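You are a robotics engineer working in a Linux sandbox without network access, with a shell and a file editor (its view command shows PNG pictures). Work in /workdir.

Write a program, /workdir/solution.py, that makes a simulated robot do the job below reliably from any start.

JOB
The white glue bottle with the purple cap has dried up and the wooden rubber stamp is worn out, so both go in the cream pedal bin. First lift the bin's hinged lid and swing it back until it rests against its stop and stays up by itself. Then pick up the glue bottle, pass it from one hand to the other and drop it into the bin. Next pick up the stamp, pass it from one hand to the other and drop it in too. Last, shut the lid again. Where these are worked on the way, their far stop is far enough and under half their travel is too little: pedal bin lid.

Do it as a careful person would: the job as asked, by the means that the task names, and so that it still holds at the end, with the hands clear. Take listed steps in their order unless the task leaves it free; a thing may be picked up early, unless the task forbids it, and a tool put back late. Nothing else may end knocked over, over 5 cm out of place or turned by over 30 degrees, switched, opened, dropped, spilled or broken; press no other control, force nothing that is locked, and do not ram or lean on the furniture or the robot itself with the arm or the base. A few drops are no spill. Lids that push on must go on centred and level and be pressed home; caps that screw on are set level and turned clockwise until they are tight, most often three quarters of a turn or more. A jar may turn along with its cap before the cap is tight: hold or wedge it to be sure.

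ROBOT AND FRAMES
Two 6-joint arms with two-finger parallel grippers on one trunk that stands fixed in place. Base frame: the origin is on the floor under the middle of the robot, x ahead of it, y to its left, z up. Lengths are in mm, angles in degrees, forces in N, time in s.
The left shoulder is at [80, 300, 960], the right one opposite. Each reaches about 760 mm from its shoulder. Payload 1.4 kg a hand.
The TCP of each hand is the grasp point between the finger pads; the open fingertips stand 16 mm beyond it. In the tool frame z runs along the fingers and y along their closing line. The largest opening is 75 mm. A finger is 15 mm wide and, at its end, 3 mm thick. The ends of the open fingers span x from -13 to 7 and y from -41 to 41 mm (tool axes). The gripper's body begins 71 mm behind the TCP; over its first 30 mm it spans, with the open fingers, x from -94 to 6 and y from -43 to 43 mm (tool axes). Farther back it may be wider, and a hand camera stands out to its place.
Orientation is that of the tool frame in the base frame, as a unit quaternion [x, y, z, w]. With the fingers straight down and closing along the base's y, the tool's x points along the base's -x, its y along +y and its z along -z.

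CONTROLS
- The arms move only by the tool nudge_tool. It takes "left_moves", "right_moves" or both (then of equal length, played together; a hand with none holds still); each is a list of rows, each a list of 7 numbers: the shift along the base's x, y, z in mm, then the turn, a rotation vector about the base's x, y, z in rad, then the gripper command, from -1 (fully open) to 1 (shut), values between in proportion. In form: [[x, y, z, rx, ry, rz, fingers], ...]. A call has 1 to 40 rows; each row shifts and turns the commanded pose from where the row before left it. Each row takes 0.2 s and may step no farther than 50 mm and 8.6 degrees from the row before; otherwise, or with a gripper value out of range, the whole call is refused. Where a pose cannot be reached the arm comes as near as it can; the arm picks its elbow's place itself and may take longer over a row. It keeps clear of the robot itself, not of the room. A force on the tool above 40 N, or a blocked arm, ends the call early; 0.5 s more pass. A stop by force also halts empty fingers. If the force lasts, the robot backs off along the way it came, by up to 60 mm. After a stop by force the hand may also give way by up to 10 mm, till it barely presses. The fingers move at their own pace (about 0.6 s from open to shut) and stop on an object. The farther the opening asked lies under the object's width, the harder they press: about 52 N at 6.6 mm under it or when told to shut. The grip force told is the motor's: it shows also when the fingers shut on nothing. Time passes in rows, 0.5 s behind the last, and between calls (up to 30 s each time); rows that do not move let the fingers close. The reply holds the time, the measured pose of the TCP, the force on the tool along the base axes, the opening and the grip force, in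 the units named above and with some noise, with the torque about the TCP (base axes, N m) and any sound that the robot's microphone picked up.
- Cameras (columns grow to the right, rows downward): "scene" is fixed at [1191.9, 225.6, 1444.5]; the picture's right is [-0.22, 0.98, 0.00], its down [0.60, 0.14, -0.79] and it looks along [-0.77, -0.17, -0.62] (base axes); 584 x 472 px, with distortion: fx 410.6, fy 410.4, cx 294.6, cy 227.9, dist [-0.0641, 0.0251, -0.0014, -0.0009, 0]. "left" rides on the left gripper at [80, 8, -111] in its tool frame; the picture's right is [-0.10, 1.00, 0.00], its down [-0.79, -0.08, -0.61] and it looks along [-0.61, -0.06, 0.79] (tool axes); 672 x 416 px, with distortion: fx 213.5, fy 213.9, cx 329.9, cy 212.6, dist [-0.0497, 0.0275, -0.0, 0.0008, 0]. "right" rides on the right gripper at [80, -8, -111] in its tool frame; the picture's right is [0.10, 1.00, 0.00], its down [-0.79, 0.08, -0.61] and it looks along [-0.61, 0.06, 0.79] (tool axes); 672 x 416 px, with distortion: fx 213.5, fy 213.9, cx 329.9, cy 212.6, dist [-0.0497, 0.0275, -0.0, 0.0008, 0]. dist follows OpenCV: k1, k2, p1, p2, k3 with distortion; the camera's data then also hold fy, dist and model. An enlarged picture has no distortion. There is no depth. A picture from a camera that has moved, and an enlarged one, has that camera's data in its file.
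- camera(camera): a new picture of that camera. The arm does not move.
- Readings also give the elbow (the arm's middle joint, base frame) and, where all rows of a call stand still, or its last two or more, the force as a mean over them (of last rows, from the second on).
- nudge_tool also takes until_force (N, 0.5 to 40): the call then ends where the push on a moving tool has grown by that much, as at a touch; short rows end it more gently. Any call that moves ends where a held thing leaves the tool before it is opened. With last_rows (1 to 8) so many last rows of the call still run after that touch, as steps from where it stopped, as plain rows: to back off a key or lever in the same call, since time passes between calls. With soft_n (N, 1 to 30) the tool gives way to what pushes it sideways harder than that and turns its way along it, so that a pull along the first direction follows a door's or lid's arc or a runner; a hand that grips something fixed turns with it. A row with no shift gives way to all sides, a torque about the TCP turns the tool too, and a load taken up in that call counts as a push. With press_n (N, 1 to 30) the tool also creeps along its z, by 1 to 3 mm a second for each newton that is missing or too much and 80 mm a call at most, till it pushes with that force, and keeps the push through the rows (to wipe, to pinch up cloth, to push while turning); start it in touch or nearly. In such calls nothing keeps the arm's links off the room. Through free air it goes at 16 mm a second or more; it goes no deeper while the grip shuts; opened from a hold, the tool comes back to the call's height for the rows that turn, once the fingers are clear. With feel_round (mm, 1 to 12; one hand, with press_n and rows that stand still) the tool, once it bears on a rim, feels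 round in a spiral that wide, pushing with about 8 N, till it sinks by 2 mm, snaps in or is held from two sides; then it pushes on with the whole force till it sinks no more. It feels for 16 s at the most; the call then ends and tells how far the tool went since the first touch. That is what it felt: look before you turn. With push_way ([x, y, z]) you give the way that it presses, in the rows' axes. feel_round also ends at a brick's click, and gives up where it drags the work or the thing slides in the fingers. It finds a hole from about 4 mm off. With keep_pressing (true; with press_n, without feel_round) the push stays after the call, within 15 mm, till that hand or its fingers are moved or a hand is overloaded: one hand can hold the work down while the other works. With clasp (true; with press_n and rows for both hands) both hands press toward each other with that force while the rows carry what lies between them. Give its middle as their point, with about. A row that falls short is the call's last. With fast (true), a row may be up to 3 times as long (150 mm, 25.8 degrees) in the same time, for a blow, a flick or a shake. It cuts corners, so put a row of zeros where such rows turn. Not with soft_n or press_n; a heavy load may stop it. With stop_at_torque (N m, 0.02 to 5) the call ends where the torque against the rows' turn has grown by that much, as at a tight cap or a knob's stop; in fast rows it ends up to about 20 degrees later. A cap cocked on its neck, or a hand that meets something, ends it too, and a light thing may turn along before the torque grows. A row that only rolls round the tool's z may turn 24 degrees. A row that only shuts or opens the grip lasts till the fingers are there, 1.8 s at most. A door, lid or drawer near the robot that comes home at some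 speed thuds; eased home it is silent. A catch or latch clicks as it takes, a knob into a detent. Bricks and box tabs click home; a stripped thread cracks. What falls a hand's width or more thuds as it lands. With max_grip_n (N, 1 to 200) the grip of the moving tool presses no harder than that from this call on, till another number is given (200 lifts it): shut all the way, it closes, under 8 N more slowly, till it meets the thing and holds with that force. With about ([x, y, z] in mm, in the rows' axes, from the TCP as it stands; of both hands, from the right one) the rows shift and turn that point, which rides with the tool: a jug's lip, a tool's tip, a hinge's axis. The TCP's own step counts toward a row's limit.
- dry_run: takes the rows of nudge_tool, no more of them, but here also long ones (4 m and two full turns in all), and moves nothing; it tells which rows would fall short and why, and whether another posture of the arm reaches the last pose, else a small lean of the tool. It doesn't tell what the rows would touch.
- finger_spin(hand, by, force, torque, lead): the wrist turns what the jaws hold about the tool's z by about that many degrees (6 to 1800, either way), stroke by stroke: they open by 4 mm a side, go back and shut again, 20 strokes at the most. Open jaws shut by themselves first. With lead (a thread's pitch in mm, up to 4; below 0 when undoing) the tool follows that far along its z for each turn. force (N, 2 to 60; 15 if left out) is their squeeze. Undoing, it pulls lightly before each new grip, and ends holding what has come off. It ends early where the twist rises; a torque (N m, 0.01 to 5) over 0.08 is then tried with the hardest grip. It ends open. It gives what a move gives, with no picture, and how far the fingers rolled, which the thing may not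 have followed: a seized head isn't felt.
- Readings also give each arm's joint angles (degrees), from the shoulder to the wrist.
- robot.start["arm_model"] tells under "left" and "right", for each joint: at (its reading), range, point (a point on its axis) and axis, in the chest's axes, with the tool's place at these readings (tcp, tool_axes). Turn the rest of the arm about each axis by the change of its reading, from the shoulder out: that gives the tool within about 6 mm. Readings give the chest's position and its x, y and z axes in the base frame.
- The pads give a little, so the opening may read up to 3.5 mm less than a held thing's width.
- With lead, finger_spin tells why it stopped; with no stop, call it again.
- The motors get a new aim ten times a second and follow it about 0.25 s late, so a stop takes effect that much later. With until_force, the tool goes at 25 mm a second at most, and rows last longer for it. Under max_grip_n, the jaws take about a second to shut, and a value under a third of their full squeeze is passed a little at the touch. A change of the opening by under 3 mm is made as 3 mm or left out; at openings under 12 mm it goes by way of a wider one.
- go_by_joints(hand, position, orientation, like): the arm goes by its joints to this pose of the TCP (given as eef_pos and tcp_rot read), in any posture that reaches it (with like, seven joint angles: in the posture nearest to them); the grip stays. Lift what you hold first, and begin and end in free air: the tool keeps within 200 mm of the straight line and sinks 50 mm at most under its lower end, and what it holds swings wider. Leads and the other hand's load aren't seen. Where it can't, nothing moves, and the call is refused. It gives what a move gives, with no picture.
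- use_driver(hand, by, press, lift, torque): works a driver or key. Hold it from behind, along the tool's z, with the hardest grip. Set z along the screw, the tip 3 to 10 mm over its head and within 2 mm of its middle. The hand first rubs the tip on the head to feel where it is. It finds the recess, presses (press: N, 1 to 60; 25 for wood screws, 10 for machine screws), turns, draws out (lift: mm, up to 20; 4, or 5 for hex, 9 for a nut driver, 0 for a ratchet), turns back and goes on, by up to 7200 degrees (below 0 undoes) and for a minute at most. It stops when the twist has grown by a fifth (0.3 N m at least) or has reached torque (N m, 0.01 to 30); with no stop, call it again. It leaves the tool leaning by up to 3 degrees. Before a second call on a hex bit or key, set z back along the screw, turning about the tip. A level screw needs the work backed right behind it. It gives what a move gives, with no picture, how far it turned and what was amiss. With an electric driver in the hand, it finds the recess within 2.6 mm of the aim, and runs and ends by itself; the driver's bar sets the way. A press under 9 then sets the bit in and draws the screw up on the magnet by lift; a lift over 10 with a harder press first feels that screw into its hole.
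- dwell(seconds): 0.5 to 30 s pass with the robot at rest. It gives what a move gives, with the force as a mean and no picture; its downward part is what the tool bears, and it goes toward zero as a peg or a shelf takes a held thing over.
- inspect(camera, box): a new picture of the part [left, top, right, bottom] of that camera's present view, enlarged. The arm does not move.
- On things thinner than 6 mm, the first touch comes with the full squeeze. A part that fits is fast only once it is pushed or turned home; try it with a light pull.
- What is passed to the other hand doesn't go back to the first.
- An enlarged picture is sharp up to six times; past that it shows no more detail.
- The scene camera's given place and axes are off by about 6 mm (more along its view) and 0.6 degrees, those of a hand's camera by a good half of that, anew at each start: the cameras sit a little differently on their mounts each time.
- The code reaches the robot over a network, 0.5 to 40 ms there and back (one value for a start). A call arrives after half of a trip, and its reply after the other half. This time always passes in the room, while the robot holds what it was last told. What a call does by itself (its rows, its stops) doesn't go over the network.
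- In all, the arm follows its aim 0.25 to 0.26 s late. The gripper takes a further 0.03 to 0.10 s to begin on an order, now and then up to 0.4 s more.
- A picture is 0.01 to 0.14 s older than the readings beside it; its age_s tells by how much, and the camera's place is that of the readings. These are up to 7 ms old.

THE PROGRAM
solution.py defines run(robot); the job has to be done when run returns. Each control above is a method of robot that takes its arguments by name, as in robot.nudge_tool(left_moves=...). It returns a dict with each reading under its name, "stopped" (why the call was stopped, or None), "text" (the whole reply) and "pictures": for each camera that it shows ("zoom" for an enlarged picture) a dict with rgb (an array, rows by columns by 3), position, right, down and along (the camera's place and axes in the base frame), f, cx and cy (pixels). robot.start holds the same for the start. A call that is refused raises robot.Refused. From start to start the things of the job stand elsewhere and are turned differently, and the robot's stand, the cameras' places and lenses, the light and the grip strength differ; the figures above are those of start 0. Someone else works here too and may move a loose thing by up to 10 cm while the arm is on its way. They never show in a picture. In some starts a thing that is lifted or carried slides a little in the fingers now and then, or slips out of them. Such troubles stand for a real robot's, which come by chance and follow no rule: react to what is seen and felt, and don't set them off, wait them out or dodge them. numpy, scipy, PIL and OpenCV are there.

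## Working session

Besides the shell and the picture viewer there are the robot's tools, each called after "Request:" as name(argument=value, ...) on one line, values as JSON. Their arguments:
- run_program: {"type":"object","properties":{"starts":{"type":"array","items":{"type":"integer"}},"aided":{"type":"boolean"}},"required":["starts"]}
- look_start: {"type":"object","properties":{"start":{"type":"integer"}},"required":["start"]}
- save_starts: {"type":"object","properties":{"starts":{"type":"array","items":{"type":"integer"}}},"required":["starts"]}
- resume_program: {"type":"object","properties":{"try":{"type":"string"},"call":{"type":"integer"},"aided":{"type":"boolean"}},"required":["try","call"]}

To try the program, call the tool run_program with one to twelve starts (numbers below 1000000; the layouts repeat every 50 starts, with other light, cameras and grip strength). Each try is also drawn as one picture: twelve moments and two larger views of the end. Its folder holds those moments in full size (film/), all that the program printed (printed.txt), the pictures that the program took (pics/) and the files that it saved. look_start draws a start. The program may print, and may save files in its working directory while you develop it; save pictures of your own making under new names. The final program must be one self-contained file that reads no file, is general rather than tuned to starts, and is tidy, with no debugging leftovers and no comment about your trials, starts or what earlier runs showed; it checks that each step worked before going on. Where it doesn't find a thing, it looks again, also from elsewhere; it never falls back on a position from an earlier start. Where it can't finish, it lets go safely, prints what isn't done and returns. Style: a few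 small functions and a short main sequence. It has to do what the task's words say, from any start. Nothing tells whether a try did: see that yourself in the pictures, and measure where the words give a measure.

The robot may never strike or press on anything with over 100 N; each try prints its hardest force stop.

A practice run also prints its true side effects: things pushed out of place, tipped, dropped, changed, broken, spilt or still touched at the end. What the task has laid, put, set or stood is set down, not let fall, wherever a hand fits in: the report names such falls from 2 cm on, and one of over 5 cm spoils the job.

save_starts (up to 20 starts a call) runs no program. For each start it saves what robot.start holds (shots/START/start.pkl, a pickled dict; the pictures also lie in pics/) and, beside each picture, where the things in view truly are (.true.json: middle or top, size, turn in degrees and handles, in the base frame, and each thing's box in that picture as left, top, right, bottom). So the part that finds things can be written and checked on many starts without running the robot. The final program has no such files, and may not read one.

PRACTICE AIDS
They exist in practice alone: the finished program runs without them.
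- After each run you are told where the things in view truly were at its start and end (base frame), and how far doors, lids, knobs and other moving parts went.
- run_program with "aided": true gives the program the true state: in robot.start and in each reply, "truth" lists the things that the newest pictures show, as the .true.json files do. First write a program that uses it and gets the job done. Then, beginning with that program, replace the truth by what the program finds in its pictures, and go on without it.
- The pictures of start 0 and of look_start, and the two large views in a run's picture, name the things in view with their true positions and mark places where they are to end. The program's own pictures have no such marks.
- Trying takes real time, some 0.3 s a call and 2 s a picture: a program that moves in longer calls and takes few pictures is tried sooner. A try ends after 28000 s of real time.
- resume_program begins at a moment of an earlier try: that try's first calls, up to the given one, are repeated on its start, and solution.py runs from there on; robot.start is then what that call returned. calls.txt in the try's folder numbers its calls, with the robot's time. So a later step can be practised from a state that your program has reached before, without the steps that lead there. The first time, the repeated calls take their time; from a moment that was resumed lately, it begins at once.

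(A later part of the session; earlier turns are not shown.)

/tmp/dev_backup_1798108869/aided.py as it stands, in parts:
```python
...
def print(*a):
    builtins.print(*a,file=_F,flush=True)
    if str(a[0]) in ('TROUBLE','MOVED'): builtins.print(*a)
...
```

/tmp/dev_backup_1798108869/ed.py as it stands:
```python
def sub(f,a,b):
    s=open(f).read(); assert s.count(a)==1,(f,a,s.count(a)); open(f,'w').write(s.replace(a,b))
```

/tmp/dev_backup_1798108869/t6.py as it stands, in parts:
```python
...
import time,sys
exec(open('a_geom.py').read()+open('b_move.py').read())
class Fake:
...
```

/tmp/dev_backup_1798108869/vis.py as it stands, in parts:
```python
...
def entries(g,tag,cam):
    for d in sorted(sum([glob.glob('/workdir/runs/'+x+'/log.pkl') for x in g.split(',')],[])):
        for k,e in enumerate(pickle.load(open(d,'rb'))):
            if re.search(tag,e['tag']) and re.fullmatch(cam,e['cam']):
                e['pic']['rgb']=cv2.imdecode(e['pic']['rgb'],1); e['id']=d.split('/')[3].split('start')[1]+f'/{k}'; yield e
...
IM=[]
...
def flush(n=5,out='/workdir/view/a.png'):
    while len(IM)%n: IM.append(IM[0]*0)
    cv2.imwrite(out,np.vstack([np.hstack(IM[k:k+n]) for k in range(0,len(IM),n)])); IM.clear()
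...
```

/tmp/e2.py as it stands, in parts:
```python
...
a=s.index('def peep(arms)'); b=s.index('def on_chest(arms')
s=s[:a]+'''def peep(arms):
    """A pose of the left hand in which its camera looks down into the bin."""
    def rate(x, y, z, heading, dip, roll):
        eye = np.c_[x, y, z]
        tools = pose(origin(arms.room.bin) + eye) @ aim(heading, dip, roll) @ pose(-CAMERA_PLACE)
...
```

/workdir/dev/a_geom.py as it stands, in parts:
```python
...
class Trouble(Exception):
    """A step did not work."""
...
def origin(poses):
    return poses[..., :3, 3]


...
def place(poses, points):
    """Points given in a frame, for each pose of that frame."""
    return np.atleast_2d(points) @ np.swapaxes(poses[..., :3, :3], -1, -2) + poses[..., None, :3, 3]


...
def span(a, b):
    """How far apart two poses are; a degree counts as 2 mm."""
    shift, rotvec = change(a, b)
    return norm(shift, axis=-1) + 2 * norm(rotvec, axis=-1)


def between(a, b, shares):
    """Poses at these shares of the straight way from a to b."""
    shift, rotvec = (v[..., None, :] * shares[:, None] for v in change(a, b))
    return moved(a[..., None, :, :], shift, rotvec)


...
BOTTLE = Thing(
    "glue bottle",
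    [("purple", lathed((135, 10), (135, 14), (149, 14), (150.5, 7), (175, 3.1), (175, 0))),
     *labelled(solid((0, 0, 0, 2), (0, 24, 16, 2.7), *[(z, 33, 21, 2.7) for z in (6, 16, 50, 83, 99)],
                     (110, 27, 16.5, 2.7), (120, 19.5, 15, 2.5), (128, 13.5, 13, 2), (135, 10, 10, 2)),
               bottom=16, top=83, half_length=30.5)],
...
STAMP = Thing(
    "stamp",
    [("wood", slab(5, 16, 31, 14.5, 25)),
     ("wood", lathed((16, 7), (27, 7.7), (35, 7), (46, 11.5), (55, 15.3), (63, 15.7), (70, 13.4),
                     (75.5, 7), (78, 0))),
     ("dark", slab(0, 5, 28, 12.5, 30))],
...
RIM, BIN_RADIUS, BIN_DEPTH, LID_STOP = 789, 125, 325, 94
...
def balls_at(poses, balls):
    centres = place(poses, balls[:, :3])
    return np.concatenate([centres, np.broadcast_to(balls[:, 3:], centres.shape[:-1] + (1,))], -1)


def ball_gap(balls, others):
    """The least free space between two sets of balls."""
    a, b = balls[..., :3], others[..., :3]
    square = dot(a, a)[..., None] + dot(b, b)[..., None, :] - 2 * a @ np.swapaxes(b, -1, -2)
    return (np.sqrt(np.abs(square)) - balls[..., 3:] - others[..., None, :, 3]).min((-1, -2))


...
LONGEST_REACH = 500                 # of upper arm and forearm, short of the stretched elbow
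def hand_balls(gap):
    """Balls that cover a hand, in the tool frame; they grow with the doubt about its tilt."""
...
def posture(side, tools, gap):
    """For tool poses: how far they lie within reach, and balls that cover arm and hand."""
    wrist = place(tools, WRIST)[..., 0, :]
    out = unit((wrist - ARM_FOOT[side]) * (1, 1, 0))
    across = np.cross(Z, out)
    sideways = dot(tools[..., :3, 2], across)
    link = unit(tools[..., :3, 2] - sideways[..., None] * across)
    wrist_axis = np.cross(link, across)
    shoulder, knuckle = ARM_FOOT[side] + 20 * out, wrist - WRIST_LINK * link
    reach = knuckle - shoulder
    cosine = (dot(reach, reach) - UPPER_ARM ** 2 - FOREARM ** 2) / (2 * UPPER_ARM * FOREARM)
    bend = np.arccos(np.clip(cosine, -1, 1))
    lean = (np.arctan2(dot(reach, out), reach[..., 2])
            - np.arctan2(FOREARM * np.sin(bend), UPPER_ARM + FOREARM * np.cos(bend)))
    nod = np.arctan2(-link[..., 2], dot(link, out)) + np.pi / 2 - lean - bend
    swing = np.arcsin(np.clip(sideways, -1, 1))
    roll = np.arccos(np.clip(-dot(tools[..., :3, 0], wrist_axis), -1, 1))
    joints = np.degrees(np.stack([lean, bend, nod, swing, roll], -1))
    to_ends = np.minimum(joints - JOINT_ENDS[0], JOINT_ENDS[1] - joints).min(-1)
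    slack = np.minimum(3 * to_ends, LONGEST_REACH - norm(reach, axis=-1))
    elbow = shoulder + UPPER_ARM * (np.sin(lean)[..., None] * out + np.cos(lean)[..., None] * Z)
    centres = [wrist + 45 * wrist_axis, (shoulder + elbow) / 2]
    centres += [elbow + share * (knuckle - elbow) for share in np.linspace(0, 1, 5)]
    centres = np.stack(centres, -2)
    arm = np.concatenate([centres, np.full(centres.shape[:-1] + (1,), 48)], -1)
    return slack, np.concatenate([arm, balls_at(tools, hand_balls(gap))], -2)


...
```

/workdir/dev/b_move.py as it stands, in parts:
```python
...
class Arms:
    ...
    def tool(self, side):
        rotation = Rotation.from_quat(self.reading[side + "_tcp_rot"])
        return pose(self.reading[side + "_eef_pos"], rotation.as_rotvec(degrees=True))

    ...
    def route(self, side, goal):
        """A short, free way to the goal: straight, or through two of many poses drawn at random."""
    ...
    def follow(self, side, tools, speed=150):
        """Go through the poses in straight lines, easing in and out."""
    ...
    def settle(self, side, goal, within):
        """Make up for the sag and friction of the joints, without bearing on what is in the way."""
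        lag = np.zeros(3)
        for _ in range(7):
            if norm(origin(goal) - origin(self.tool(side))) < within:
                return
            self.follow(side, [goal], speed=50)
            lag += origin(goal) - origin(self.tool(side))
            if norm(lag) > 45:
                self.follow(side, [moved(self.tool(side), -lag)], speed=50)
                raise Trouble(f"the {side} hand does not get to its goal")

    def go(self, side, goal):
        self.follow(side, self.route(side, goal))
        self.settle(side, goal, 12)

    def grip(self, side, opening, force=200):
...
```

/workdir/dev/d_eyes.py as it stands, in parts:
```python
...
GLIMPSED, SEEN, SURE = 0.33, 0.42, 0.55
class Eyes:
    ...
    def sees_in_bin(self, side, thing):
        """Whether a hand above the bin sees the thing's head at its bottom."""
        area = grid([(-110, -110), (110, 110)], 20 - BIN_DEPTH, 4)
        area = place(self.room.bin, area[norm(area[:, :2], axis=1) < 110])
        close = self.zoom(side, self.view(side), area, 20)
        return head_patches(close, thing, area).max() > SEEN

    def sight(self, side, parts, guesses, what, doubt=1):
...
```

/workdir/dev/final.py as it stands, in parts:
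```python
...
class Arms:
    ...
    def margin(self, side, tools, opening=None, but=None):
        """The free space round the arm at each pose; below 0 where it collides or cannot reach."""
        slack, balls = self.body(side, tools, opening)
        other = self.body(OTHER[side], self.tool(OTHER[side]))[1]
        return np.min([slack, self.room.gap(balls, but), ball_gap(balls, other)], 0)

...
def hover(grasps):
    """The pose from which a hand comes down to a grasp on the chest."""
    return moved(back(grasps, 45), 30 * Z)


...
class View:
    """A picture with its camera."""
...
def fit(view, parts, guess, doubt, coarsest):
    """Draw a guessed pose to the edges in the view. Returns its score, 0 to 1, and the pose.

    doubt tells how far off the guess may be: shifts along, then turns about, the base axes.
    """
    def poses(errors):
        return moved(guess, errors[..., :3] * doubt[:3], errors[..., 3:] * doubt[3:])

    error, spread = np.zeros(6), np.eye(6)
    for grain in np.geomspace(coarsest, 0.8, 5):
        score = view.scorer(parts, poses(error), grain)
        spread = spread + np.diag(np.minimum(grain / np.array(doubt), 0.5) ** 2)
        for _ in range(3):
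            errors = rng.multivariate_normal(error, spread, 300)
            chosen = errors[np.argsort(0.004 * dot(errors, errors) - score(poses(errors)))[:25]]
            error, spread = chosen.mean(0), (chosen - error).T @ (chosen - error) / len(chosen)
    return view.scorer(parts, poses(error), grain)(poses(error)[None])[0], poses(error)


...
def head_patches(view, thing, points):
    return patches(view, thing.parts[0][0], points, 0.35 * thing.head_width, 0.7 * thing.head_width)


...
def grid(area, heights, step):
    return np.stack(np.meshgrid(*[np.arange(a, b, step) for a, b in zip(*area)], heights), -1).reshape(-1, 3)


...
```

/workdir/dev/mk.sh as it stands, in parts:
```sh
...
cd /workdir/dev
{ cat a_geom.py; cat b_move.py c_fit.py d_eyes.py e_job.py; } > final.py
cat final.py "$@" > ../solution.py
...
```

Request:
run_program(starts=[250,251,252,207,208,209,210,215,216,217], aided=true)

```text
start 250: the program ran to its end; ended at 274 s after 165 calls; force stops 0; side effects: none; picture: runs/014_start250/film.png
truly, at the start (base frame, mm): pedal bin lid middle [590.0, 221.0, 803.0], turned to -0.0 degrees (shut 0.0, open 94.0); glue bottle middle [514.0, -109.0, 802.0], turned -162.0 degrees; rubber stamp middle [617.0, -227.0, 754.0], turned -130.0 degrees; top chest drawer middle [581.0, -269.0, 608.0], slid to 0.0 (shut 0.0, open 290.0); glue jar lid middle [720.0, -210.0, 767.0], turned -90.0 degrees; glue jar middle [720.0, -210.0, 742.0], turned -90.0 degrees; pedal bin middle [590.0, 220.0, 612.0], turned 180.0 degrees
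truly, at the end (base frame, mm): pedal bin lid middle [589.0, 217.0, 803.0], turned to -0.0 degrees (shut 0.0, open 94.0)
truly, parts that move: pedal bin lid turns from 0 (shut) to 94 (open) degrees: -0 at the start, -0 to 94 on the way, -0 at the end; top chest drawer slides from 0 (shut) to 290 (open) mm: 0 at the start, 0 to 0 on the way, 0 at the end; pedal turns from 0 (shut) to 6 (open) degrees: -0 at the start, -0 to -0 on the way, -0 at the end; second chest drawer slides from 0 (shut) to 290 (open) mm: 0 at the start, 0 to 0 on the way, 0 at the end
The glue bottle and the stamp are in the bin and its lid is shut.

start 251: the program ran to its end; ended at 278 s after 172 calls; force stops 0; side effects: none; picture: runs/014_start251/film.png
truly, at the start (base frame, mm): pedal bin lid middle [540.0, 271.0, 803.0], turned to -0.0 degrees (shut 0.0, open 94.0); glue bottle middle [613.0, -53.0, 802.0], turned -135.0 degrees; rubber stamp middle [522.0, -205.0, 754.0], turned -45.0 degrees; top chest drawer middle [531.0, -219.0, 608.0], slid to 0.0 (shut 0.0, open 290.0); glue jar lid middle [670.0, -160.0, 767.0], turned -90.0 degrees; glue jar middle [670.0, -160.0, 742.0], turned -90.0 degrees; pedal bin middle [540.0, 270.0, 612.0], turned 180.0 degrees; pedal middle [540.0, 420.0, 479.0], turned to -0.0 degrees (shut 0.0, open 6.0); second chest drawer middle [531.0, -219.0, 465.0], slid to 0.0 (shut 0.0, open 290.0)
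truly, at the end (base frame, mm): pedal bin lid middle [540.0, 270.0, 803.0], turned to -0.0 degrees (shut 0.0, open 94.0); glue jar lid middle [670.0, -160.0, 767.0], turned -90.0 degrees
truly, parts that move: pedal bin lid turns from 0 (shut) to 94 (open) degrees: -0 at the start, -0 to 94 on the way, -0 at the end; top chest drawer slides from 0 (shut) to 290 (open) mm: 0 at the start, 0 to 0 on the way, 0 at the end; pedal turns from 0 (shut) to 6 (open) degrees: -0 at the start, -0 to -0 on the way, -0 at the end; second chest drawer slides from 0 (shut) to 290 (open) mm: 0 at the start, 0 to 0 on the way, 0 at the end
The glue bottle and the stamp are in the bin and its lid is shut.

start 252: the program ran to its end; ended at 287 s after 188 calls; force stops 0; side effects: none; picture: runs/014_start252/film.png
truly, at the start (base frame, mm): pedal bin lid middle [590.0, 171.0, 803.0], turned to -0.0 degrees (shut 0.0, open 94.0); glue bottle middle [657.0, -170.0, 802.0], turned -61.0 degrees; rubber stamp middle [533.0, -291.0, 754.0], turned -35.0 degrees; top chest drawer middle [581.0, -319.0, 608.0], slid to 0.0 (shut 0.0, open 290.0); glue jar lid middle [720.0, -260.0, 767.0], turned -90.0 degrees; glue jar middle [720.0, -260.0, 742.0], turned -90.0 degrees; pedal bin middle [590.0, 170.0, 612.0], turned 180.0 degrees
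truly, at the end (base frame, mm): pedal bin lid middle [591.0, 169.0, 803.0], turned to -0.0 degrees (shut 0.0, open 94.0); glue jar lid middle [720.0, -260.0, 767.0], turned -90.0 degrees
truly, parts that move: pedal bin lid turns from 0 (shut) to 94 (open) degrees: -0 at the start, -0 to 94 on the way, -0 at the end; top chest drawer slides from 0 (shut) to 290 (open) mm: 0 at the start, 0 to 0 on the way, 0 at the end; pedal turns from 0 (shut) to 6 (open) degrees: -0 at the start, -0 to -0 on the way, -0 at the end; second chest drawer slides from 0 (shut) to 290 (open) mm: 0 at the start, 0 to 0 on the way, 0 at the end
The glue bottle and the stamp are in the bin and its lid is shut.

start 207: the program ran to its end; ended at 277 s after 170 calls; force stops 0; side effects: none; picture: runs/014_start207/film.png
truly, at the start (base frame, mm): pedal bin lid middle [540.0, 221.0, 803.0], turned to -0.0 degrees (shut 0.0, open 94.0); glue bottle middle [539.0, -228.0, 802.0], turned 110.0 degrees; rubber stamp middle [519.0, -380.0, 754.0], turned -64.0 degrees; top chest drawer middle [531.0, -269.0, 608.0], slid to 0.0 (shut 0.0, open 290.0); glue jar lid middle [670.0, -210.0, 767.0], turned -90.0 degrees; glue jar middle [670.0, -210.0, 742.0], turned -90.0 degrees; pedal bin middle [540.0, 220.0, 612.0], turned 180.0 degrees; pedal middle [540.0, 370.0, 479.0], turned to -0.0 degrees (shut 0.0, open 6.0); second chest drawer middle [531.0, -269.0, 465.0], slid to 0.0 (shut 0.0, open 290.0)
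truly, at the end (base frame, mm): pedal bin lid middle [542.0, 222.0, 803.0], turned to -0.0 degrees (shut 0.0, open 94.0); glue jar lid middle [670.0, -210.0, 767.0], turned -90.0 degrees
truly, parts that move: pedal bin lid turns from 0 (shut) to 94 (open) degrees: -0 at the start, -0 to 94 on the way, -0 at the end; top chest drawer slides from 0 (shut) to 290 (open) mm: 0 at the start, 0 to 0 on the way, 0 at the end; pedal turns from 0 (shut) to 6 (open) degrees: -0 at the start, -0 to -0 on the way, -0 at the end; second chest drawer slides from 0 (shut) to 290 (open) mm: 0 at the start, 0 to 0 on the way, 0 at the end
The glue bottle and the stamp are in the bin and its lid is shut.

start 208: the program ran to its end; ended at 269 s after 162 calls; force stops 0; side effects: none; picture: runs/014_start208/film.png
truly, at the start (base frame, mm): pedal bin lid middle [540.0, 271.0, 803.0], turned to -0.0 degrees (shut 0.0, open 94.0); glue bottle middle [514.0, -82.0, 802.0], turned 43.0 degrees; rubber stamp middle [458.0, -207.0, 754.0], turned 31.0 degrees; top chest drawer middle [531.0, -219.0, 608.0], slid to 0.0 (shut 0.0, open 290.0); glue jar lid middle [670.0, -160.0, 767.0], turned -90.0 degrees; glue jar middle [670.0, -160.0, 742.0], turned -90.0 degrees; pedal bin middle [540.0, 270.0, 612.0], turned 180.0 degrees; second chest drawer middle [531.0, -219.0, 465.0], slid to 0.0 (shut 0.0, open 290.0); pedal middle [540.0, 420.0, 479.0], turned to -0.0 degrees (shut 0.0, open 6.0)
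truly, at the end (base frame, mm): pedal bin lid middle [540.0, 270.0, 803.0], turned to -0.0 degrees (shut 0.0, open 94.0); glue jar lid middle [670.0, -160.0, 767.0], turned -90.0 degrees
truly, parts that move: pedal bin lid turns from 0 (shut) to 94 (open) degrees: -0 at the start, -0 to 94 on the way, -0 at the end; top chest drawer slides from 0 (shut) to 290 (open) mm: 0 at the start, 0 to 0 on the way, 0 at the end; second chest drawer slides from 0 (shut) to 290 (open) mm: 0 at the start, 0 to 0 on the way, 0 at the end; pedal turns from 0 (shut) to 6 (open) degrees: -0 at the start, -0 to -0 on the way, -0 at the end
The glue bottle and the stamp are in the bin and its lid is shut.

start 209: the program ran to its end; ended at 287 s after 180 calls; force stops 0; side effects: none; picture: runs/014_start209/film.png
truly, at the start (base frame, mm): pedal bin lid middle [540.0, 221.0, 803.0], turned to -0.0 degrees (shut 0.0, open 94.0); glue bottle middle [626.0, -82.0, 802.0], turned -149.0 degrees; rubber stamp middle [426.0, -146.0, 754.0], turned -69.0 degrees; top chest drawer middle [531.0, -269.0, 608.0], slid to 0.0 (shut 0.0, open 290.0); glue jar lid middle [670.0, -210.0, 767.0], turned -90.0 degrees; glue jar middle [670.0, -210.0, 742.0], turned -90.0 degrees; pedal bin middle [540.0, 220.0, 612.0], turned 180.0 degrees; pedal middle [540.0, 370.0, 479.0], turned to -0.0 degrees (shut 0.0, open 6.0); second chest drawer middle [531.0, -269.0, 465.0], slid to 0.0 (shut 0.0, open 290.0)
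truly, at the end (base frame, mm): pedal bin lid middle [543.0, 224.0, 803.0], turned to -0.0 degrees (shut 0.0, open 94.0); glue jar lid middle [670.0, -210.0, 767.0], turned -90.0 degrees
truly, parts that move: pedal bin lid turns from 0 (shut) to 94 (open) degrees: -0 at the start, -0 to 94 on the way, -0 at the end; top chest drawer slides from 0 (shut) to 290 (open) mm: 0 at the start, 0 to 0 on the way, 0 at the end; pedal turns from 0 (shut) to 6 (open) degrees: -0 at the start, -0 to -0 on the way, -0 at the end; second chest drawer slides from 0 (shut) to 290 (open) mm: 0 at the start, 0 to 0 on the way, 0 at the end
Trouble: the left arm was stopped: stopped in row 23 (left hand): the held thing left the tool; the commanded pose is now the measured one.
The glue bottle and the stamp are in the bin and its lid is shut.

start 210: the program ran to its end; ended at 287 s after 184 calls; force stops 0; side effects: none; picture: runs/014_start210/film.png
truly, at the start (base frame, mm): pedal bin lid middle [490.0, 271.0, 803.0], turned to -0.0 degrees (shut 0.0, open 94.0); glue bottle middle [396.0, -4.0, 802.0], turned -139.0 degrees; rubber stamp middle [361.0, -116.0, 754.0], turned 69.0 degrees; glue jar lid middle [620.0, -160.0, 767.0], turned -90.0 degrees; top chest drawer middle [481.0, -219.0, 608.0], slid to 0.0 (shut 0.0, open 290.0); glue jar middle [620.0, -160.0, 742.0], turned -90.0 degrees; pedal bin middle [490.0, 270.0, 612.0], turned 180.0 degrees; pedal middle [490.0, 420.0, 479.0], turned to -0.0 degrees (shut 0.0, open 6.0); second chest drawer middle [481.0, -219.0, 465.0], slid to 0.0 (shut 0.0, open 290.0)
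truly, at the end (base frame, mm): pedal bin lid middle [489.0, 270.0, 803.0], turned to -0.0 degrees (shut 0.0, open 94.0); glue jar lid middle [620.0, -160.0, 767.0], turned -90.0 degrees; glue jar middle [620.0, -160.0, 742.0], turned -90.0 degrees
truly, parts that move: pedal bin lid turns from 0 (shut) to 94 (open) degrees: -0 at the start, -0 to 94 on the way, -0 at the end; top chest drawer slides from 0 (shut) to 290 (open) mm: 0 at the start, 0 to 0 on the way, 0 at the end; pedal turns from 0 (shut) to 6 (open) degrees: -0 at the start, -0 to -0 on the way, -0 at the end; second chest drawer slides from 0 (shut) to 290 (open) mm: 0 at the start, 0 to 0 on the way, 0 at the end
The glue bottle and the stamp are in the bin and its lid is shut.

start 215: the program ran to its end; ended at 273 s after 170 calls; force stops 0; side effects: none; picture: runs/014_start215/film.png
truly, at the start (base frame, mm): pedal bin lid middle [540.0, 221.0, 803.0], turned to -0.0 degrees (shut 0.0, open 94.0); glue bottle middle [414.0, -214.0, 802.0], turned -26.0 degrees; rubber stamp middle [501.0, -181.0, 754.0], turned -128.0 degrees; top chest drawer middle [531.0, -269.0, 608.0], slid to 0.0 (shut 0.0, open 290.0); glue jar lid middle [670.0, -210.0, 767.0], turned -90.0 degrees; glue jar middle [670.0, -210.0, 742.0], turned -90.0 degrees; pedal bin middle [540.0, 220.0, 612.0], turned 180.0 degrees; pedal middle [540.0, 370.0, 479.0], turned to -0.0 degrees (shut 0.0, open 6.0); second chest drawer middle [531.0, -269.0, 465.0], slid to 0.0 (shut 0.0, open 290.0)
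truly, at the end (base frame, mm): pedal bin lid middle [538.0, 218.0, 803.0], turned to -0.0 degrees (shut 0.0, open 94.0); glue jar lid middle [670.0, -210.0, 767.0], turned -90.0 degrees
truly, parts that move: pedal bin lid turns from 0 (shut) to 94 (open) degrees: -0 at the start, -0 to 94 on the way, -0 at the end; top chest drawer slides from 0 (shut) to 290 (open) mm: 0 at the start, 0 to 0 on the way, 0 at the end; pedal turns from 0 (shut) to 6 (open) degrees: -0 at the start, -0 to -0 on the way, -0 at the end; second chest drawer slides from 0 (shut) to 290 (open) mm: 0 at the start, 0 to 0 on the way, 0 at the end
The glue bottle and the stamp are in the bin and its lid is shut.

start 216: the program ran to its end; ended at 271 s after 171 calls; force stops 0; side effects: none; picture: runs/014_start216/film.png
truly, at the start (base frame, mm): pedal bin lid middle [490.0, 221.0, 803.0], turned to -0.0 degrees (shut 0.0, open 94.0); glue bottle middle [550.0, -85.0, 802.0], turned 94.0 degrees; rubber stamp middle [536.0, -163.0, 754.0], turned 163.0 degrees; glue jar lid middle [620.0, -210.0, 767.0], turned -90.0 degrees; glue jar middle [620.0, -210.0, 742.0], turned -90.0 degrees; top chest drawer middle [481.0, -269.0, 608.0], slid to 0.0 (shut 0.0, open 290.0); pedal bin middle [490.0, 220.0, 612.0], turned 180.0 degrees; pedal middle [490.0, 370.0, 479.0], turned to -0.0 degrees (shut 0.0, open 6.0); second chest drawer middle [481.0, -269.0, 465.0], slid to 0.0 (shut 0.0, open 290.0)
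truly, at the end (base frame, mm): pedal bin lid middle [489.0, 219.0, 803.0], turned to -0.0 degrees (shut 0.0, open 94.0); glue jar lid middle [620.0, -210.0, 767.0], turned -90.0 degrees; glue jar middle [620.0, -210.0, 742.0], turned -90.0 degrees
truly, parts that move: pedal bin lid turns from 0 (shut) to 94 (open) degrees: -0 at the start, -0 to 94 on the way, -0 at the end; top chest drawer slides from 0 (shut) to 290 (open) mm: 0 at the start, 0 to 0 on the way, 0 at the end; pedal turns from 0 (shut) to 6 (open) degrees: -0 at the start, -0 to -0 on the way, -0 at the end; second chest drawer slides from 0 (shut) to 290 (open) mm: 0 at the start, 0 to 0 on the way, 0 at the end
The glue bottle and the stamp are in the bin and its lid is shut.

start 217: the program ran to its end; ended at 278 s after 168 calls; force stops 0; side effects: none; picture: runs/014_start217/film.png
truly, at the start (base frame, mm): pedal bin lid middle [590.0, 171.0, 803.0], turned to -0.0 degrees (shut 0.0, open 94.0); glue bottle middle [558.0, -72.0, 802.0], turned -116.0 degrees; rubber stamp middle [503.0, -354.0, 754.0], turned 155.0 degrees; top chest drawer middle [581.0, -319.0, 608.0], slid to 0.0 (shut 0.0, open 290.0); glue jar lid middle [720.0, -260.0, 767.0], turned -90.0 degrees; glue jar middle [720.0, -260.0, 742.0], turned -90.0 degrees; pedal bin middle [590.0, 170.0, 612.0], turned 180.0 degrees
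truly, at the end (base frame, mm): pedal bin lid middle [591.0, 171.0, 803.0], turned to -0.0 degrees (shut 0.0, open 94.0)
truly, parts that move: pedal bin lid turns from 0 (shut) to 94 (open) degrees: -0 at the start, -0 to 94 on the way, -0 at the end; top chest drawer slides from 0 (shut) to 290 (open) mm: 0 at the start, 0 to 0 on the way, 0 at the end; pedal turns from 0 (shut) to 6 (open) degrees: -0 at the start, -0 to -0 on the way, -0 at the end; second chest drawer slides from 0 (shut) to 290 (open) mm: 0 at the start, 0 to 0 on the way, 0 at the end
The glue bottle and the stamp are in the bin and its lid is shut.
```

```bash
cd /workdir/dev; python3 st.py '014*' | grep -v ' mean '; for d in ../runs/014*; do echo -n "${d##*start} "; grep INBIN $d/dbg.txt | sed 's/INBIN//; s/glue bottle/B/; s/stamp/S/; s/\[.*//; s/True/+/; s/False/-/' | tr '\n' ';'; echo; done; grep -B14 -A10 TROUBLE ../runs/014_start209/dbg.txt | cut -c1-200
cat > v15.py <<'EOF'
exec(open('vis.py').read())
for e in entries(sys.argv[1],'','leftz'):
    if e.get('inbin')==('stamp',True):
        im=e['pic']['rgb'][:,:,::-1]; h,w=im.shape[:2]; im=cv2.resize(im[:,(w-h)//2:(w+h)//2],(280,280),interpolation=cv2.INTER_AREA); cv2.putText(im,e['id'],(2,12),0,.42,(255,255,0),1); IM.append(im)
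flush(5)
EOF
python3 v15.py '014*'
```

```text
014/207 turn_lid -3 | 166 left 2 t 269.8 [509.5, 369.6, 788.5] F [-0.6, -1.0, -0.2] gap 60.0 59.8 0.1 ["left hand out of reach, approached as far as the arm can: row 1 (row 1: the arm can't take"]
014/208 turn_lid 97 | 24 left 9 t 43.1 [509.5, 115.6, 1072.9] F [0.5, -0.9, 0.1] gap 12.2 74.9 0.1 ["left hand out of reach, approached as far as the arm can: row 1 (row 1: the arm can't take"]
014/208 drop_in_bin glue bottle | 73 left 32 t 123.7 [266.2, 204.4, 969.1] F [1.8, -4.3, -5.2] gap 41.4 59.8 53.0 ['left hand out of reach, approached as far as the arm can: row 20 (row 20: the arm would me']
014/209 turn_lid 97 | 24 left 9 t 42.9 [513.0, 64.3, 1078.2] F [-0.1, 0.1, 0.6] gap 12.9 75.0 0.1 ["left hand out of reach, approached as far as the arm can: row 1 (row 1: the arm can't take"]
WRONG (0.56, '014/209:36') FOUND right glue bottle [611.7 -84.7 802.5] tilt 0 err [-14.3  -2.7   0.5] -20 0
014/209 turn_lid -3 | 173 left 40 t 277.4 [530.6, 387.4, 811.1] F [0.4, 0.0, -0.9] gap 0.0 60.0 45.2 stopped in row 23 (left hand): the held thing left the tool; the commanded pose is now the measured one ['heard
014/209 turn_lid -3 | TROUBLE the left arm was stopped: stopped in row 23 (left hand): the held thing left the tool; the commanded pose is now the measured one
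close_in left 20 lid 40 med 0.66 0.56@014/209:90 0.6@014/207:15 0.62@014/207:13
close_in left 55 glue bottle 20 med 0.56 0.46@014/216:42 0.48@014/216:44 0.51@014/215:46
close_in left 55 stamp 20 med 0.67 0.62@014/215:76 0.62@014/250:62 0.63@014/207:74
close_in right 10 glue bottle 20 med 0.67 0.55@014/209:38 0.56@014/209:40 0.59@014/217:36
close_in right 10 stamp 20 med 0.59 0.51@014/209:72 0.52@014/251:69 0.53@014/209:74
drop_in_bin glue bottle 10 med 0.61 0.54@014/251:50 0.55@014/209:50 0.57@014/215:48
drop_in_bin stamp 10 med 0.6 0.48@014/207:78 0.53@014/208:67 0.56@014/216:77
find right glue bottle 10 med 0.69 0.56@014/209:36 0.62@014/217:32 0.66@014/216:32
find right stamp 12 med 0.65 0.5@014/209:67 0.54@014/252:73 0.55@014/250:52
find scene glue bottle 20 med 0.63 0.57@014/215:27 0.59@014/215:20 0.59@014/215:7
find scene glue jar 47 med 0.66 0.51@014/210:32 0.51@014/216:10 0.51@014/216:58
find scene stamp 34 med 0.61 0.43@014/215:28 0.44@014/215:21 0.44@014/215:60
find_bin scene 30 med 0.7 0.6@014/209:15 0.6@014/215:18 0.6@014/251:15
find_bin scene lid 10 med 0.53 0.49@014/215:18 0.49@014/251:15 0.5@014/209:15
look_in_hand right 40 med 0.62 0.48@014/252:84 0.51@014/209:76 0.51@014/209:78
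neg right glue bottle 5 med -0.3 -0.51@014/251:35 -0.35@014/251:34 -0.3@014/252:36
neg right stamp 10 med -0.25 -0.54@014/251:63 -0.35@014/209:69 -0.3@014/216:62
neg scene glue bottle 32 med -0.3 -0.39@014/209:18 -0.38@014/207:31 -0.38@014/209:17
neg scene glue jar 18 med -0.21 -0.54@014/217:22 -0.51@014/216:24 -0.5@014/216:12
neg scene stamp 88 med -0.21 -0.42@014/215:54 -0.4@014/210:56 -0.38@014/210:67
207  54 B + 0.85 ; 56 S - 0.01 ; 80 B + 0.76 ; 82 S + 0.82 ;
208  42 B + 0.62 ; 44 S - 0.23 ; 69 B + 0.51 ; 71 S + 0.79 ;
209  52 B + 0.82 ; 54 S - 0.04 ; 86 B + 0.85 ; 88 S + 0.83 ;
210  50 B + 0.77 ; 52 S - 0.48 ; 87 B + 0.7 ; 89 S + 0.84 ;
215  50 B + 0.79 ; 52 S - 0.09 ; 82 B + 0.77 ; 84 S + 0.79 ;
216  48 B + 0.72 ; 50 S - 0.44 ; 79 B + 0.79 ; 81 S + 0.85 ;
217  48 B + 0.82 ; 50 S - 0.03 ; 75 B + 0.8 ; 77 S + 0.75 ;
250  41 B + 0.78 ; 43 S - 0.35 ; 68 B + 0.72 ; 70 S + 0.83 ;
251  52 B + 0.77 ; 54 S - 0.08 ; 81 B + 0.81 ; 83 S + 0.86 ;
252  54 B + 0.85 ; 56 S - 0.06 ; 92 B + 0.81 ; 94 S + 0.79 ;
      165 left 1 t 257.6 [525.2, 61.3, 1071.1] F [5.0, -4.7, 3.3] gap 45.1 60.0 0.0  
      166 left 1 t 258.4 [524.6, 61.8, 1072.1] F [2.5, -2.2, -0.1] gap 45.1 60.0 0.1  
      167 left 1 t 259.1 [524.1, 61.3, 1076.6] F [-1.0, 2.4, -3.5] gap 45.1 60.0 0.1  
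      168 left 1 t 259.8 [524.0, 61.0, 1076.9] F [3.4, -2.0, 2.0] gap 45.1 60.0 0.0  
      169 left 1 t 260.6 [522.8, 61.6, 1070.7] F [-4.5, 4.9, -5.0] gap 45.1 60.0 0.3  
      170 left 1 t 261.3 [524.1, 61.1, 1080.7] F [3.6, -3.1, 3.5] gap 45.1 60.0 0.0  
LAG 2 7 11.0 6.6
TRUEINTOOL lid [15.8 11.4 31.3]
      171 left 2 t 265.4 [524.5, 61.3, 1080.5] F [-0.6, 0.1, 0.3] gap 4.9 60.0 18.5  
   turn_lid 7
      172 left 30 t 271.9 [524.3, 371.9, 853.4] F [-4.1, 1.7, 0.3] gap 11.2 60.0 18.5  
LID 9.4 [543.0, 222.0, 612.0] 0
   turn_lid -3
      173 left 40 t 277.4 [530.6, 387.4, 811.1] F [0.4, 0.0, -0.9] gap 0.0 60.0 45.2 stopped in row 23 (left hand): the held thing left the tool; the commanded pose is now the measured one ['heard: th
TROUBLE the left arm was stopped: stopped in row 23 (left hand): the held thing left the tool; the commanded pose is now the measured one
  withdraw left
      174 left 2 t 278.7 [530.5, 387.4, 810.9] F [1.1, -0.3, 1.0] gap 59.8 60.0 0.1  
      175 left 7 t 280.7 [473.0, 415.9, 829.1] F [2.7, 1.4, -4.0] gap 59.8 60.0 0.0  
      176 left 15 t 284.2 [328.1, 379.7, 1013.2] F [0.6, 0.7, -2.1] gap 59.8 60.0 0.0  
  withdraw right
      177 right 2 t 285.1 [385.5, -332.5, 1059.8] F [-0.3, -1.2, -0.2] gap 59.8 60.0 0.0  
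      178 right 1 t 285.9 [380.4, -330.9, 1050.4] F [3.3, -2.2, 1.2] gap 59.8 60.0 0.0  
  find_bin scene
FIT 94 find_bin scene 0.68 0/1 [ 1.7  1.4 -2.3] [ 0.4 -0.   0.6] 1.2
BIN True [542.  227.3 789. ] -2.4 0 true [543.0, 223.0, 612.0] 178.0 -0.0
```

View /workdir/view/a.png

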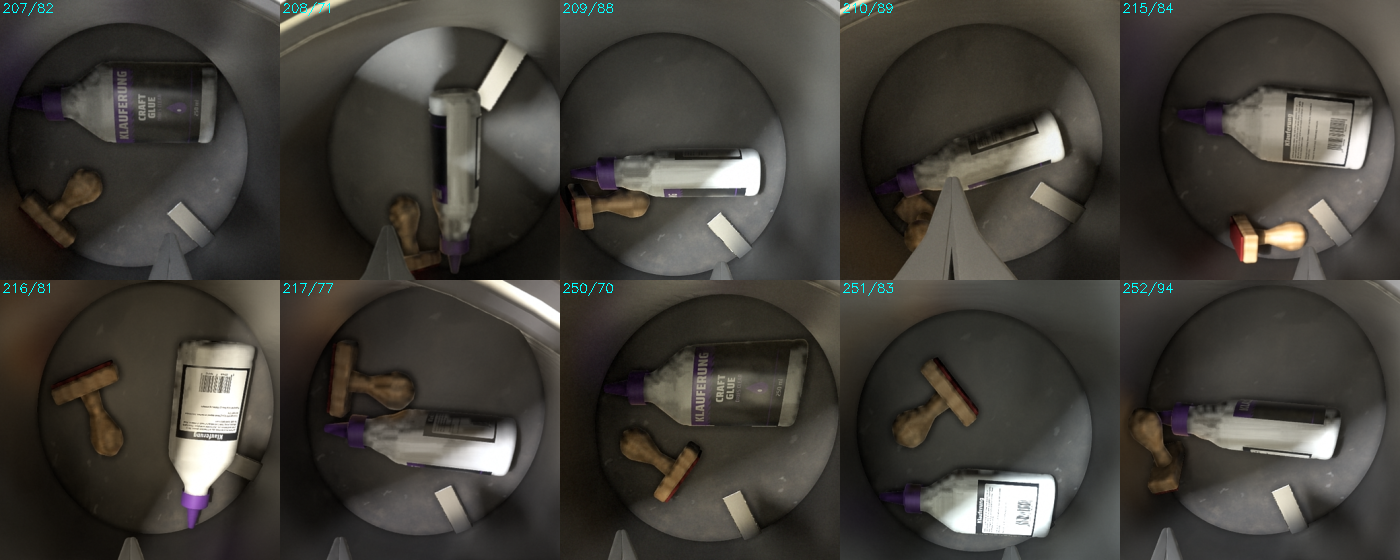

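```bash
cd /workdir/dev && grep -n -B4 -A6 'row 20' ../runs/014_start208/dbg.txt | cut -c1-160; grep -h 'row 20' ../runs/014_start208/calls.txt | cut -c1-600; sed -n 110,116p ../runs/014_start208/calls.txt | cut -c1-200; grep -h '^LAG' ../runs/01[34]*/dbg.txt | awk '$2==2{n[$3]++; if($5>2.5)print} END{for(k in n)print k,n[k]}'; grep -l 'would me' ../runs/*/dbg.txt
```

```text
105-      70 right 2 t 110.4 [514.6, -206.7, 925.4] F [1.9, 1.0, -0.5] gap 41.4 59.8 0.0  
106-      71 right 7 t 112.3 [501.4, -217.4, 993.0] F [-1.3, 0.2, -2.5] gap 41.4 59.8 0.0  
107-      72 right 16 t 116.1 [380.3, -328.9, 1057.5] F [3.2, 1.2, 1.1] gap 41.4 59.8 0.0  
108-  drop_in_bin glue bottle
109:      73 left 32 t 123.7 [266.2, 204.4, 969.1] F [1.8, -4.3, -5.2] gap 41.4 59.8 53.0  ['left hand out of reach, approached as far as the arm can: row 20 (r
110-      74 left 31 t 130.5 [512.1, 290.1, 915.2] F [0.4, -1.8, -2.0] gap 41.4 59.8 52.9  
111-LAG 12 1 4.0 4.2
112-FIT 40 drop_in_bin glue bottle 0.65 0/1 [16.4  2.6  2.9] [ 2.3 -3.4  4.8] 1.0
113-      77 left 11 t 134.3 [534.2, 293.0, 784.9] F [0.2, -0.3, -0.7] gap 41.4 59.8 53.3  
114-      78 left 2 t 135.5 [536.7, 292.8, 785.6] F [0.7, 0.3, 0.5] gap 74.9 59.8 0.0  ['heard: thud']
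115-      79 left 2 t 136.8 [538.3, 292.6, 786.4] F [1.2, 0.4, 0.7] gap 0.0 59.8 40.7  
110 171.3 s camera
111 171.4 s inspect
112 177.4 s nudge_tool
113 177.4 s camera
114 177.5 s inspect
115 179.4 s nudge_tool
116 185.5 s nudge_tool
LAG 2 7 11.0 6.6
LAG 2 7 16.0 3.1
1 72
2 25
3 11
4 9
5 6
6 1
7 8
../runs/014_start208/dbg.txt
```

View /workdir/runs/014_start208/film.png

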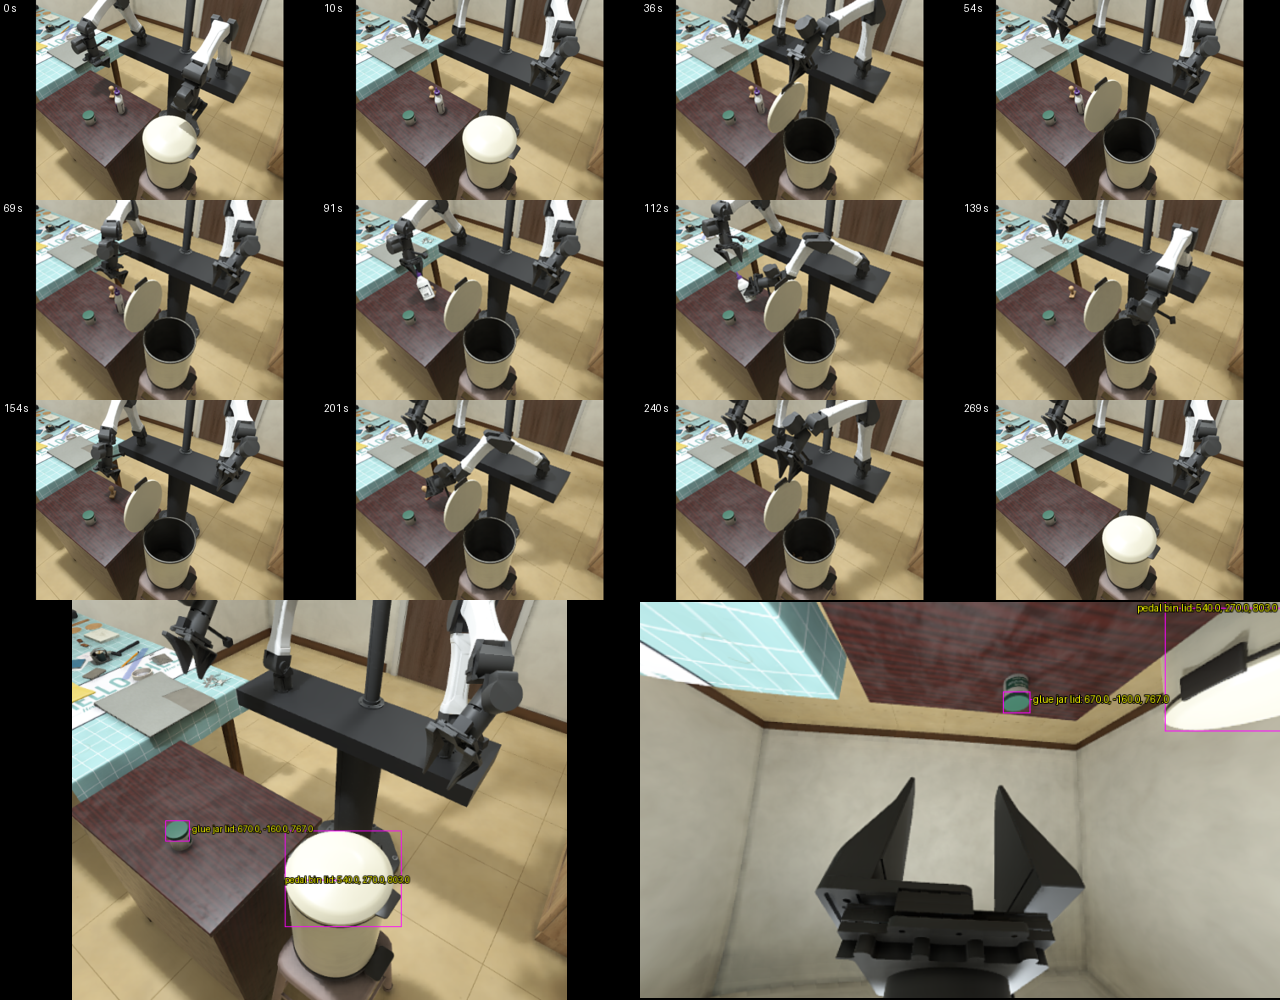

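```bash
cd /workdir/dev && grep -h 'row 20' ../runs/014_start208/dbg.txt | cut -c80-400; cat > /tmp/e3.py <<'EOF'
import sys; sys.path.insert(0,'/workdir/dev')
from ed import sub
sub('b_move.py','''        for _ in range(7):
            if norm(origin(goal) - origin(self.tool(side))) < within:
''','''        for tolerance in np.linspace(within, within + 2.5, 8):
            if norm(origin(goal) - origin(self.tool(side))) < tolerance:
''')
sub('b_move.py','''raise Trouble(f"the {side} hand does not get to its goal")''','''raise Trouble(f"the {side} hand is held up")''')
sub('b_move.py','''        self.follow(side, self.route(side, goal))
        self.settle(side, goal, 12)
''','''        for _ in range(3):
            self.follow(side, self.route(side, goal))
            if span(self.tool(side), goal) < 60:
                return self.settle(side, goal, 12)
        raise Trouble(f"the {side} hand does not get to its goal")
''')
sub('a_geom.py','''    slack = np.minimum(3 * to_ends, LONGEST_REACH - norm(reach, axis=-1))
''','')
sub('a_geom.py','''    centres = [wrist + 45 * wrist_axis, (shoulder + elbow) / 2]
''','''    centres = [shoulder - 30 * Z, (shoulder + elbow) / 2, wrist + 45 * wrist_axis]
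''')
sub('a_geom.py','''    return slack, np.concatenate([arm, balls_at(tools, hand_balls(gap))], -2)
''','''    hand = balls_at(tools, hand_balls(gap))
    slacks = 3 * to_ends, LONGEST_REACH - norm(reach, axis=-1), ball_gap(hand, arm[..., :2, :])
    return np.min(slacks, 0), np.concatenate([arm, hand], -2)
''')
sub('d_eyes.py','''        return head_patches(close, thing, area).max() > SEEN
''','''        grey = np.median(close.tones, (0, 1))
        close.tones -= grey - grey.mean()
        return head_patches(close, thing, area).max() > SURE
''')
sub('d_eyes.py',"sees the thing's head at its bottom","sees the thing's head on its grey bottom")
EOF
python3 /tmp/e3.py; cat > v16.py <<'EOF'
exec(open('vis.py').read())
R={}
for e in entries('014*','','leftz'):
    if 'inbin' in e:
        th=BOTTLE if e['inbin'][0]!='stamp' else STAMP; close=View(e['pic'],e['err'])
        area = grid([(-110, -110), (110, 110)], 20 - BIN_DEPTH, 4); area = place(e['bin'], area[norm(area[:, :2], axis=1) < 110])
        grey = np.median(close.tones, (0, 1)); close.tones -= grey - grey.mean()
        R.setdefault(e['inbin'],[]).append(round(float(head_patches(close,th,area).max()),2))
for k in R: print(k,sorted(R[k]))
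EOF
export OMP_NUM_THREADS=1; python3 v16.py; (python3 t6.py 0 1 2 3 4 5 6 7 8 9 > /tmp/a.txt &  python3 t6.py 10 11 12 13 14 15 16 17 18 19 > /tmp/b.txt; wait); cat /tmp/a.txt /tmp/b.txt | sed 's/  */ /g; s/\. / /g; s/\.\]/]/g; s/\[ /[/g'
```

```text
8 53.0  ['left hand out of reach, approached as far as the arm can: row 20 (row 20: the arm would me']
('glue bottle', True) [0.63, 0.68, 0.74, 0.76, 0.78, 0.79, 0.79, 0.8, 0.8, 0.81, 0.81, 0.82, 0.82, 0.83, 0.83, 0.83, 0.85, 0.86, 0.88, 0.88]
('stamp', False) [0.0, 0.0, 0.0, 0.0, 0.0, 0.01, 0.01, 0.01, 0.01, 0.05]
('stamp', True) [0.65, 0.72, 0.73, 0.76, 0.77, 0.79, 0.82, 0.82, 0.85, 0.86]
0 no free way for the right arm
1 no free way for the right arm
2 no free way for the right arm
3 no free way for the right arm
4 no free way for the right arm
5 no free way for the right arm
6 no free way for the right arm
7 no free way for the right arm
8 no free way for the right arm
9 no free way for the right arm
10 no free way for the right arm
11 no free way for the right arm
12 no free way for the right arm
13 no free way for the right arm
14 no free way for the right arm
15 no free way for the right arm
16 no free way for the right arm
17 no free way for the right arm
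18 no free way for the right arm
19 no free way for the right arm
```

```bash
cd /workdir/dev && sed -i 's/head_patches(close, thing, area).max() > SURE/head_patches(close, thing, area).max() > SEEN/' d_eyes.py; export OMP_NUM_THREADS=1; cat > /tmp/d.py <<'EOF'
import sys; sys.argv=['',0]; sys.path.insert(0,'.')
exec(open('t6.py').read())
T=a.tool('right'); print(origin(T), a.margin('right',T), origin(hover(at@g)), a.margin('right',hover(at@g)))
s,b=posture('right',T,75); print(s,b[:8].round(),b[-5:].round())
print(a.margin('right',between(T,hover(at@g),np.linspace(0,1,10))))
EOF
python3 /tmp/d.py; sed -n '/^def posture/,/^class Room/p' a_geom.py | tail -16
```

```text
0    no free way for the right arm
[ 380. -330. 1050.] 2.0 [ 498.6 -109.9  929.3] 2.0
129.11526476186765 [[  80. -303.  930.   48.]
 [  32. -296. 1083.   48.]
 [ 316. -334. 1227.   48.]
 [ -16. -290. 1206.   48.]
 [  46. -298. 1215.   48.]
 [ 108. -306. 1225.   48.]
 [ 170. -315. 1234.   48.]
 [ 232. -323. 1244.   48.]] [[ 323. -330. 1166.   41.]
 [ 287. -330. 1193.   41.]
 [ 233. -330. 1066.   27.]
 [ 256. -330. 1092.   15.]
 [ 279. -330. 1117.   15.]]
[2. 2. 2. 2. 2. 2. 2. 2. 2. 2.]
    nod = np.arctan2(-link[..., 2], dot(link, out)) + np.pi / 2 - lean - bend
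    swing = np.arcsin(np.clip(sideways, -1, 1))
    roll = np.arccos(np.clip(-dot(tools[..., :3, 0], wrist_axis), -1, 1))
    joints = np.degrees(np.stack([lean, bend, nod, swing, roll], -1))
    to_ends = np.minimum(joints - JOINT_ENDS[0], JOINT_ENDS[1] - joints).min(-1)
    elbow = shoulder + UPPER_ARM * (np.sin(lean)[..., None] * out + np.cos(lean)[..., None] * Z)
    centres = [shoulder - 30 * Z, (shoulder + elbow) / 2, wrist + 45 * wrist_axis]
    centres += [elbow + share * (knuckle - elbow) for share in np.linspace(0, 1, 5)]
    centres = np.stack(centres, -2)
    arm = np.concatenate([centres, np.full(centres.shape[:-1] + (1,), 48)], -1)
    hand = balls_at(tools, hand_balls(gap))
    slacks = 3 * to_ends, LONGEST_REACH - norm(reach, axis=-1), ball_gap(hand, arm[..., :2, :])
    return np.min(slacks, 0), np.concatenate([arm, hand], -2)


class Room:
```

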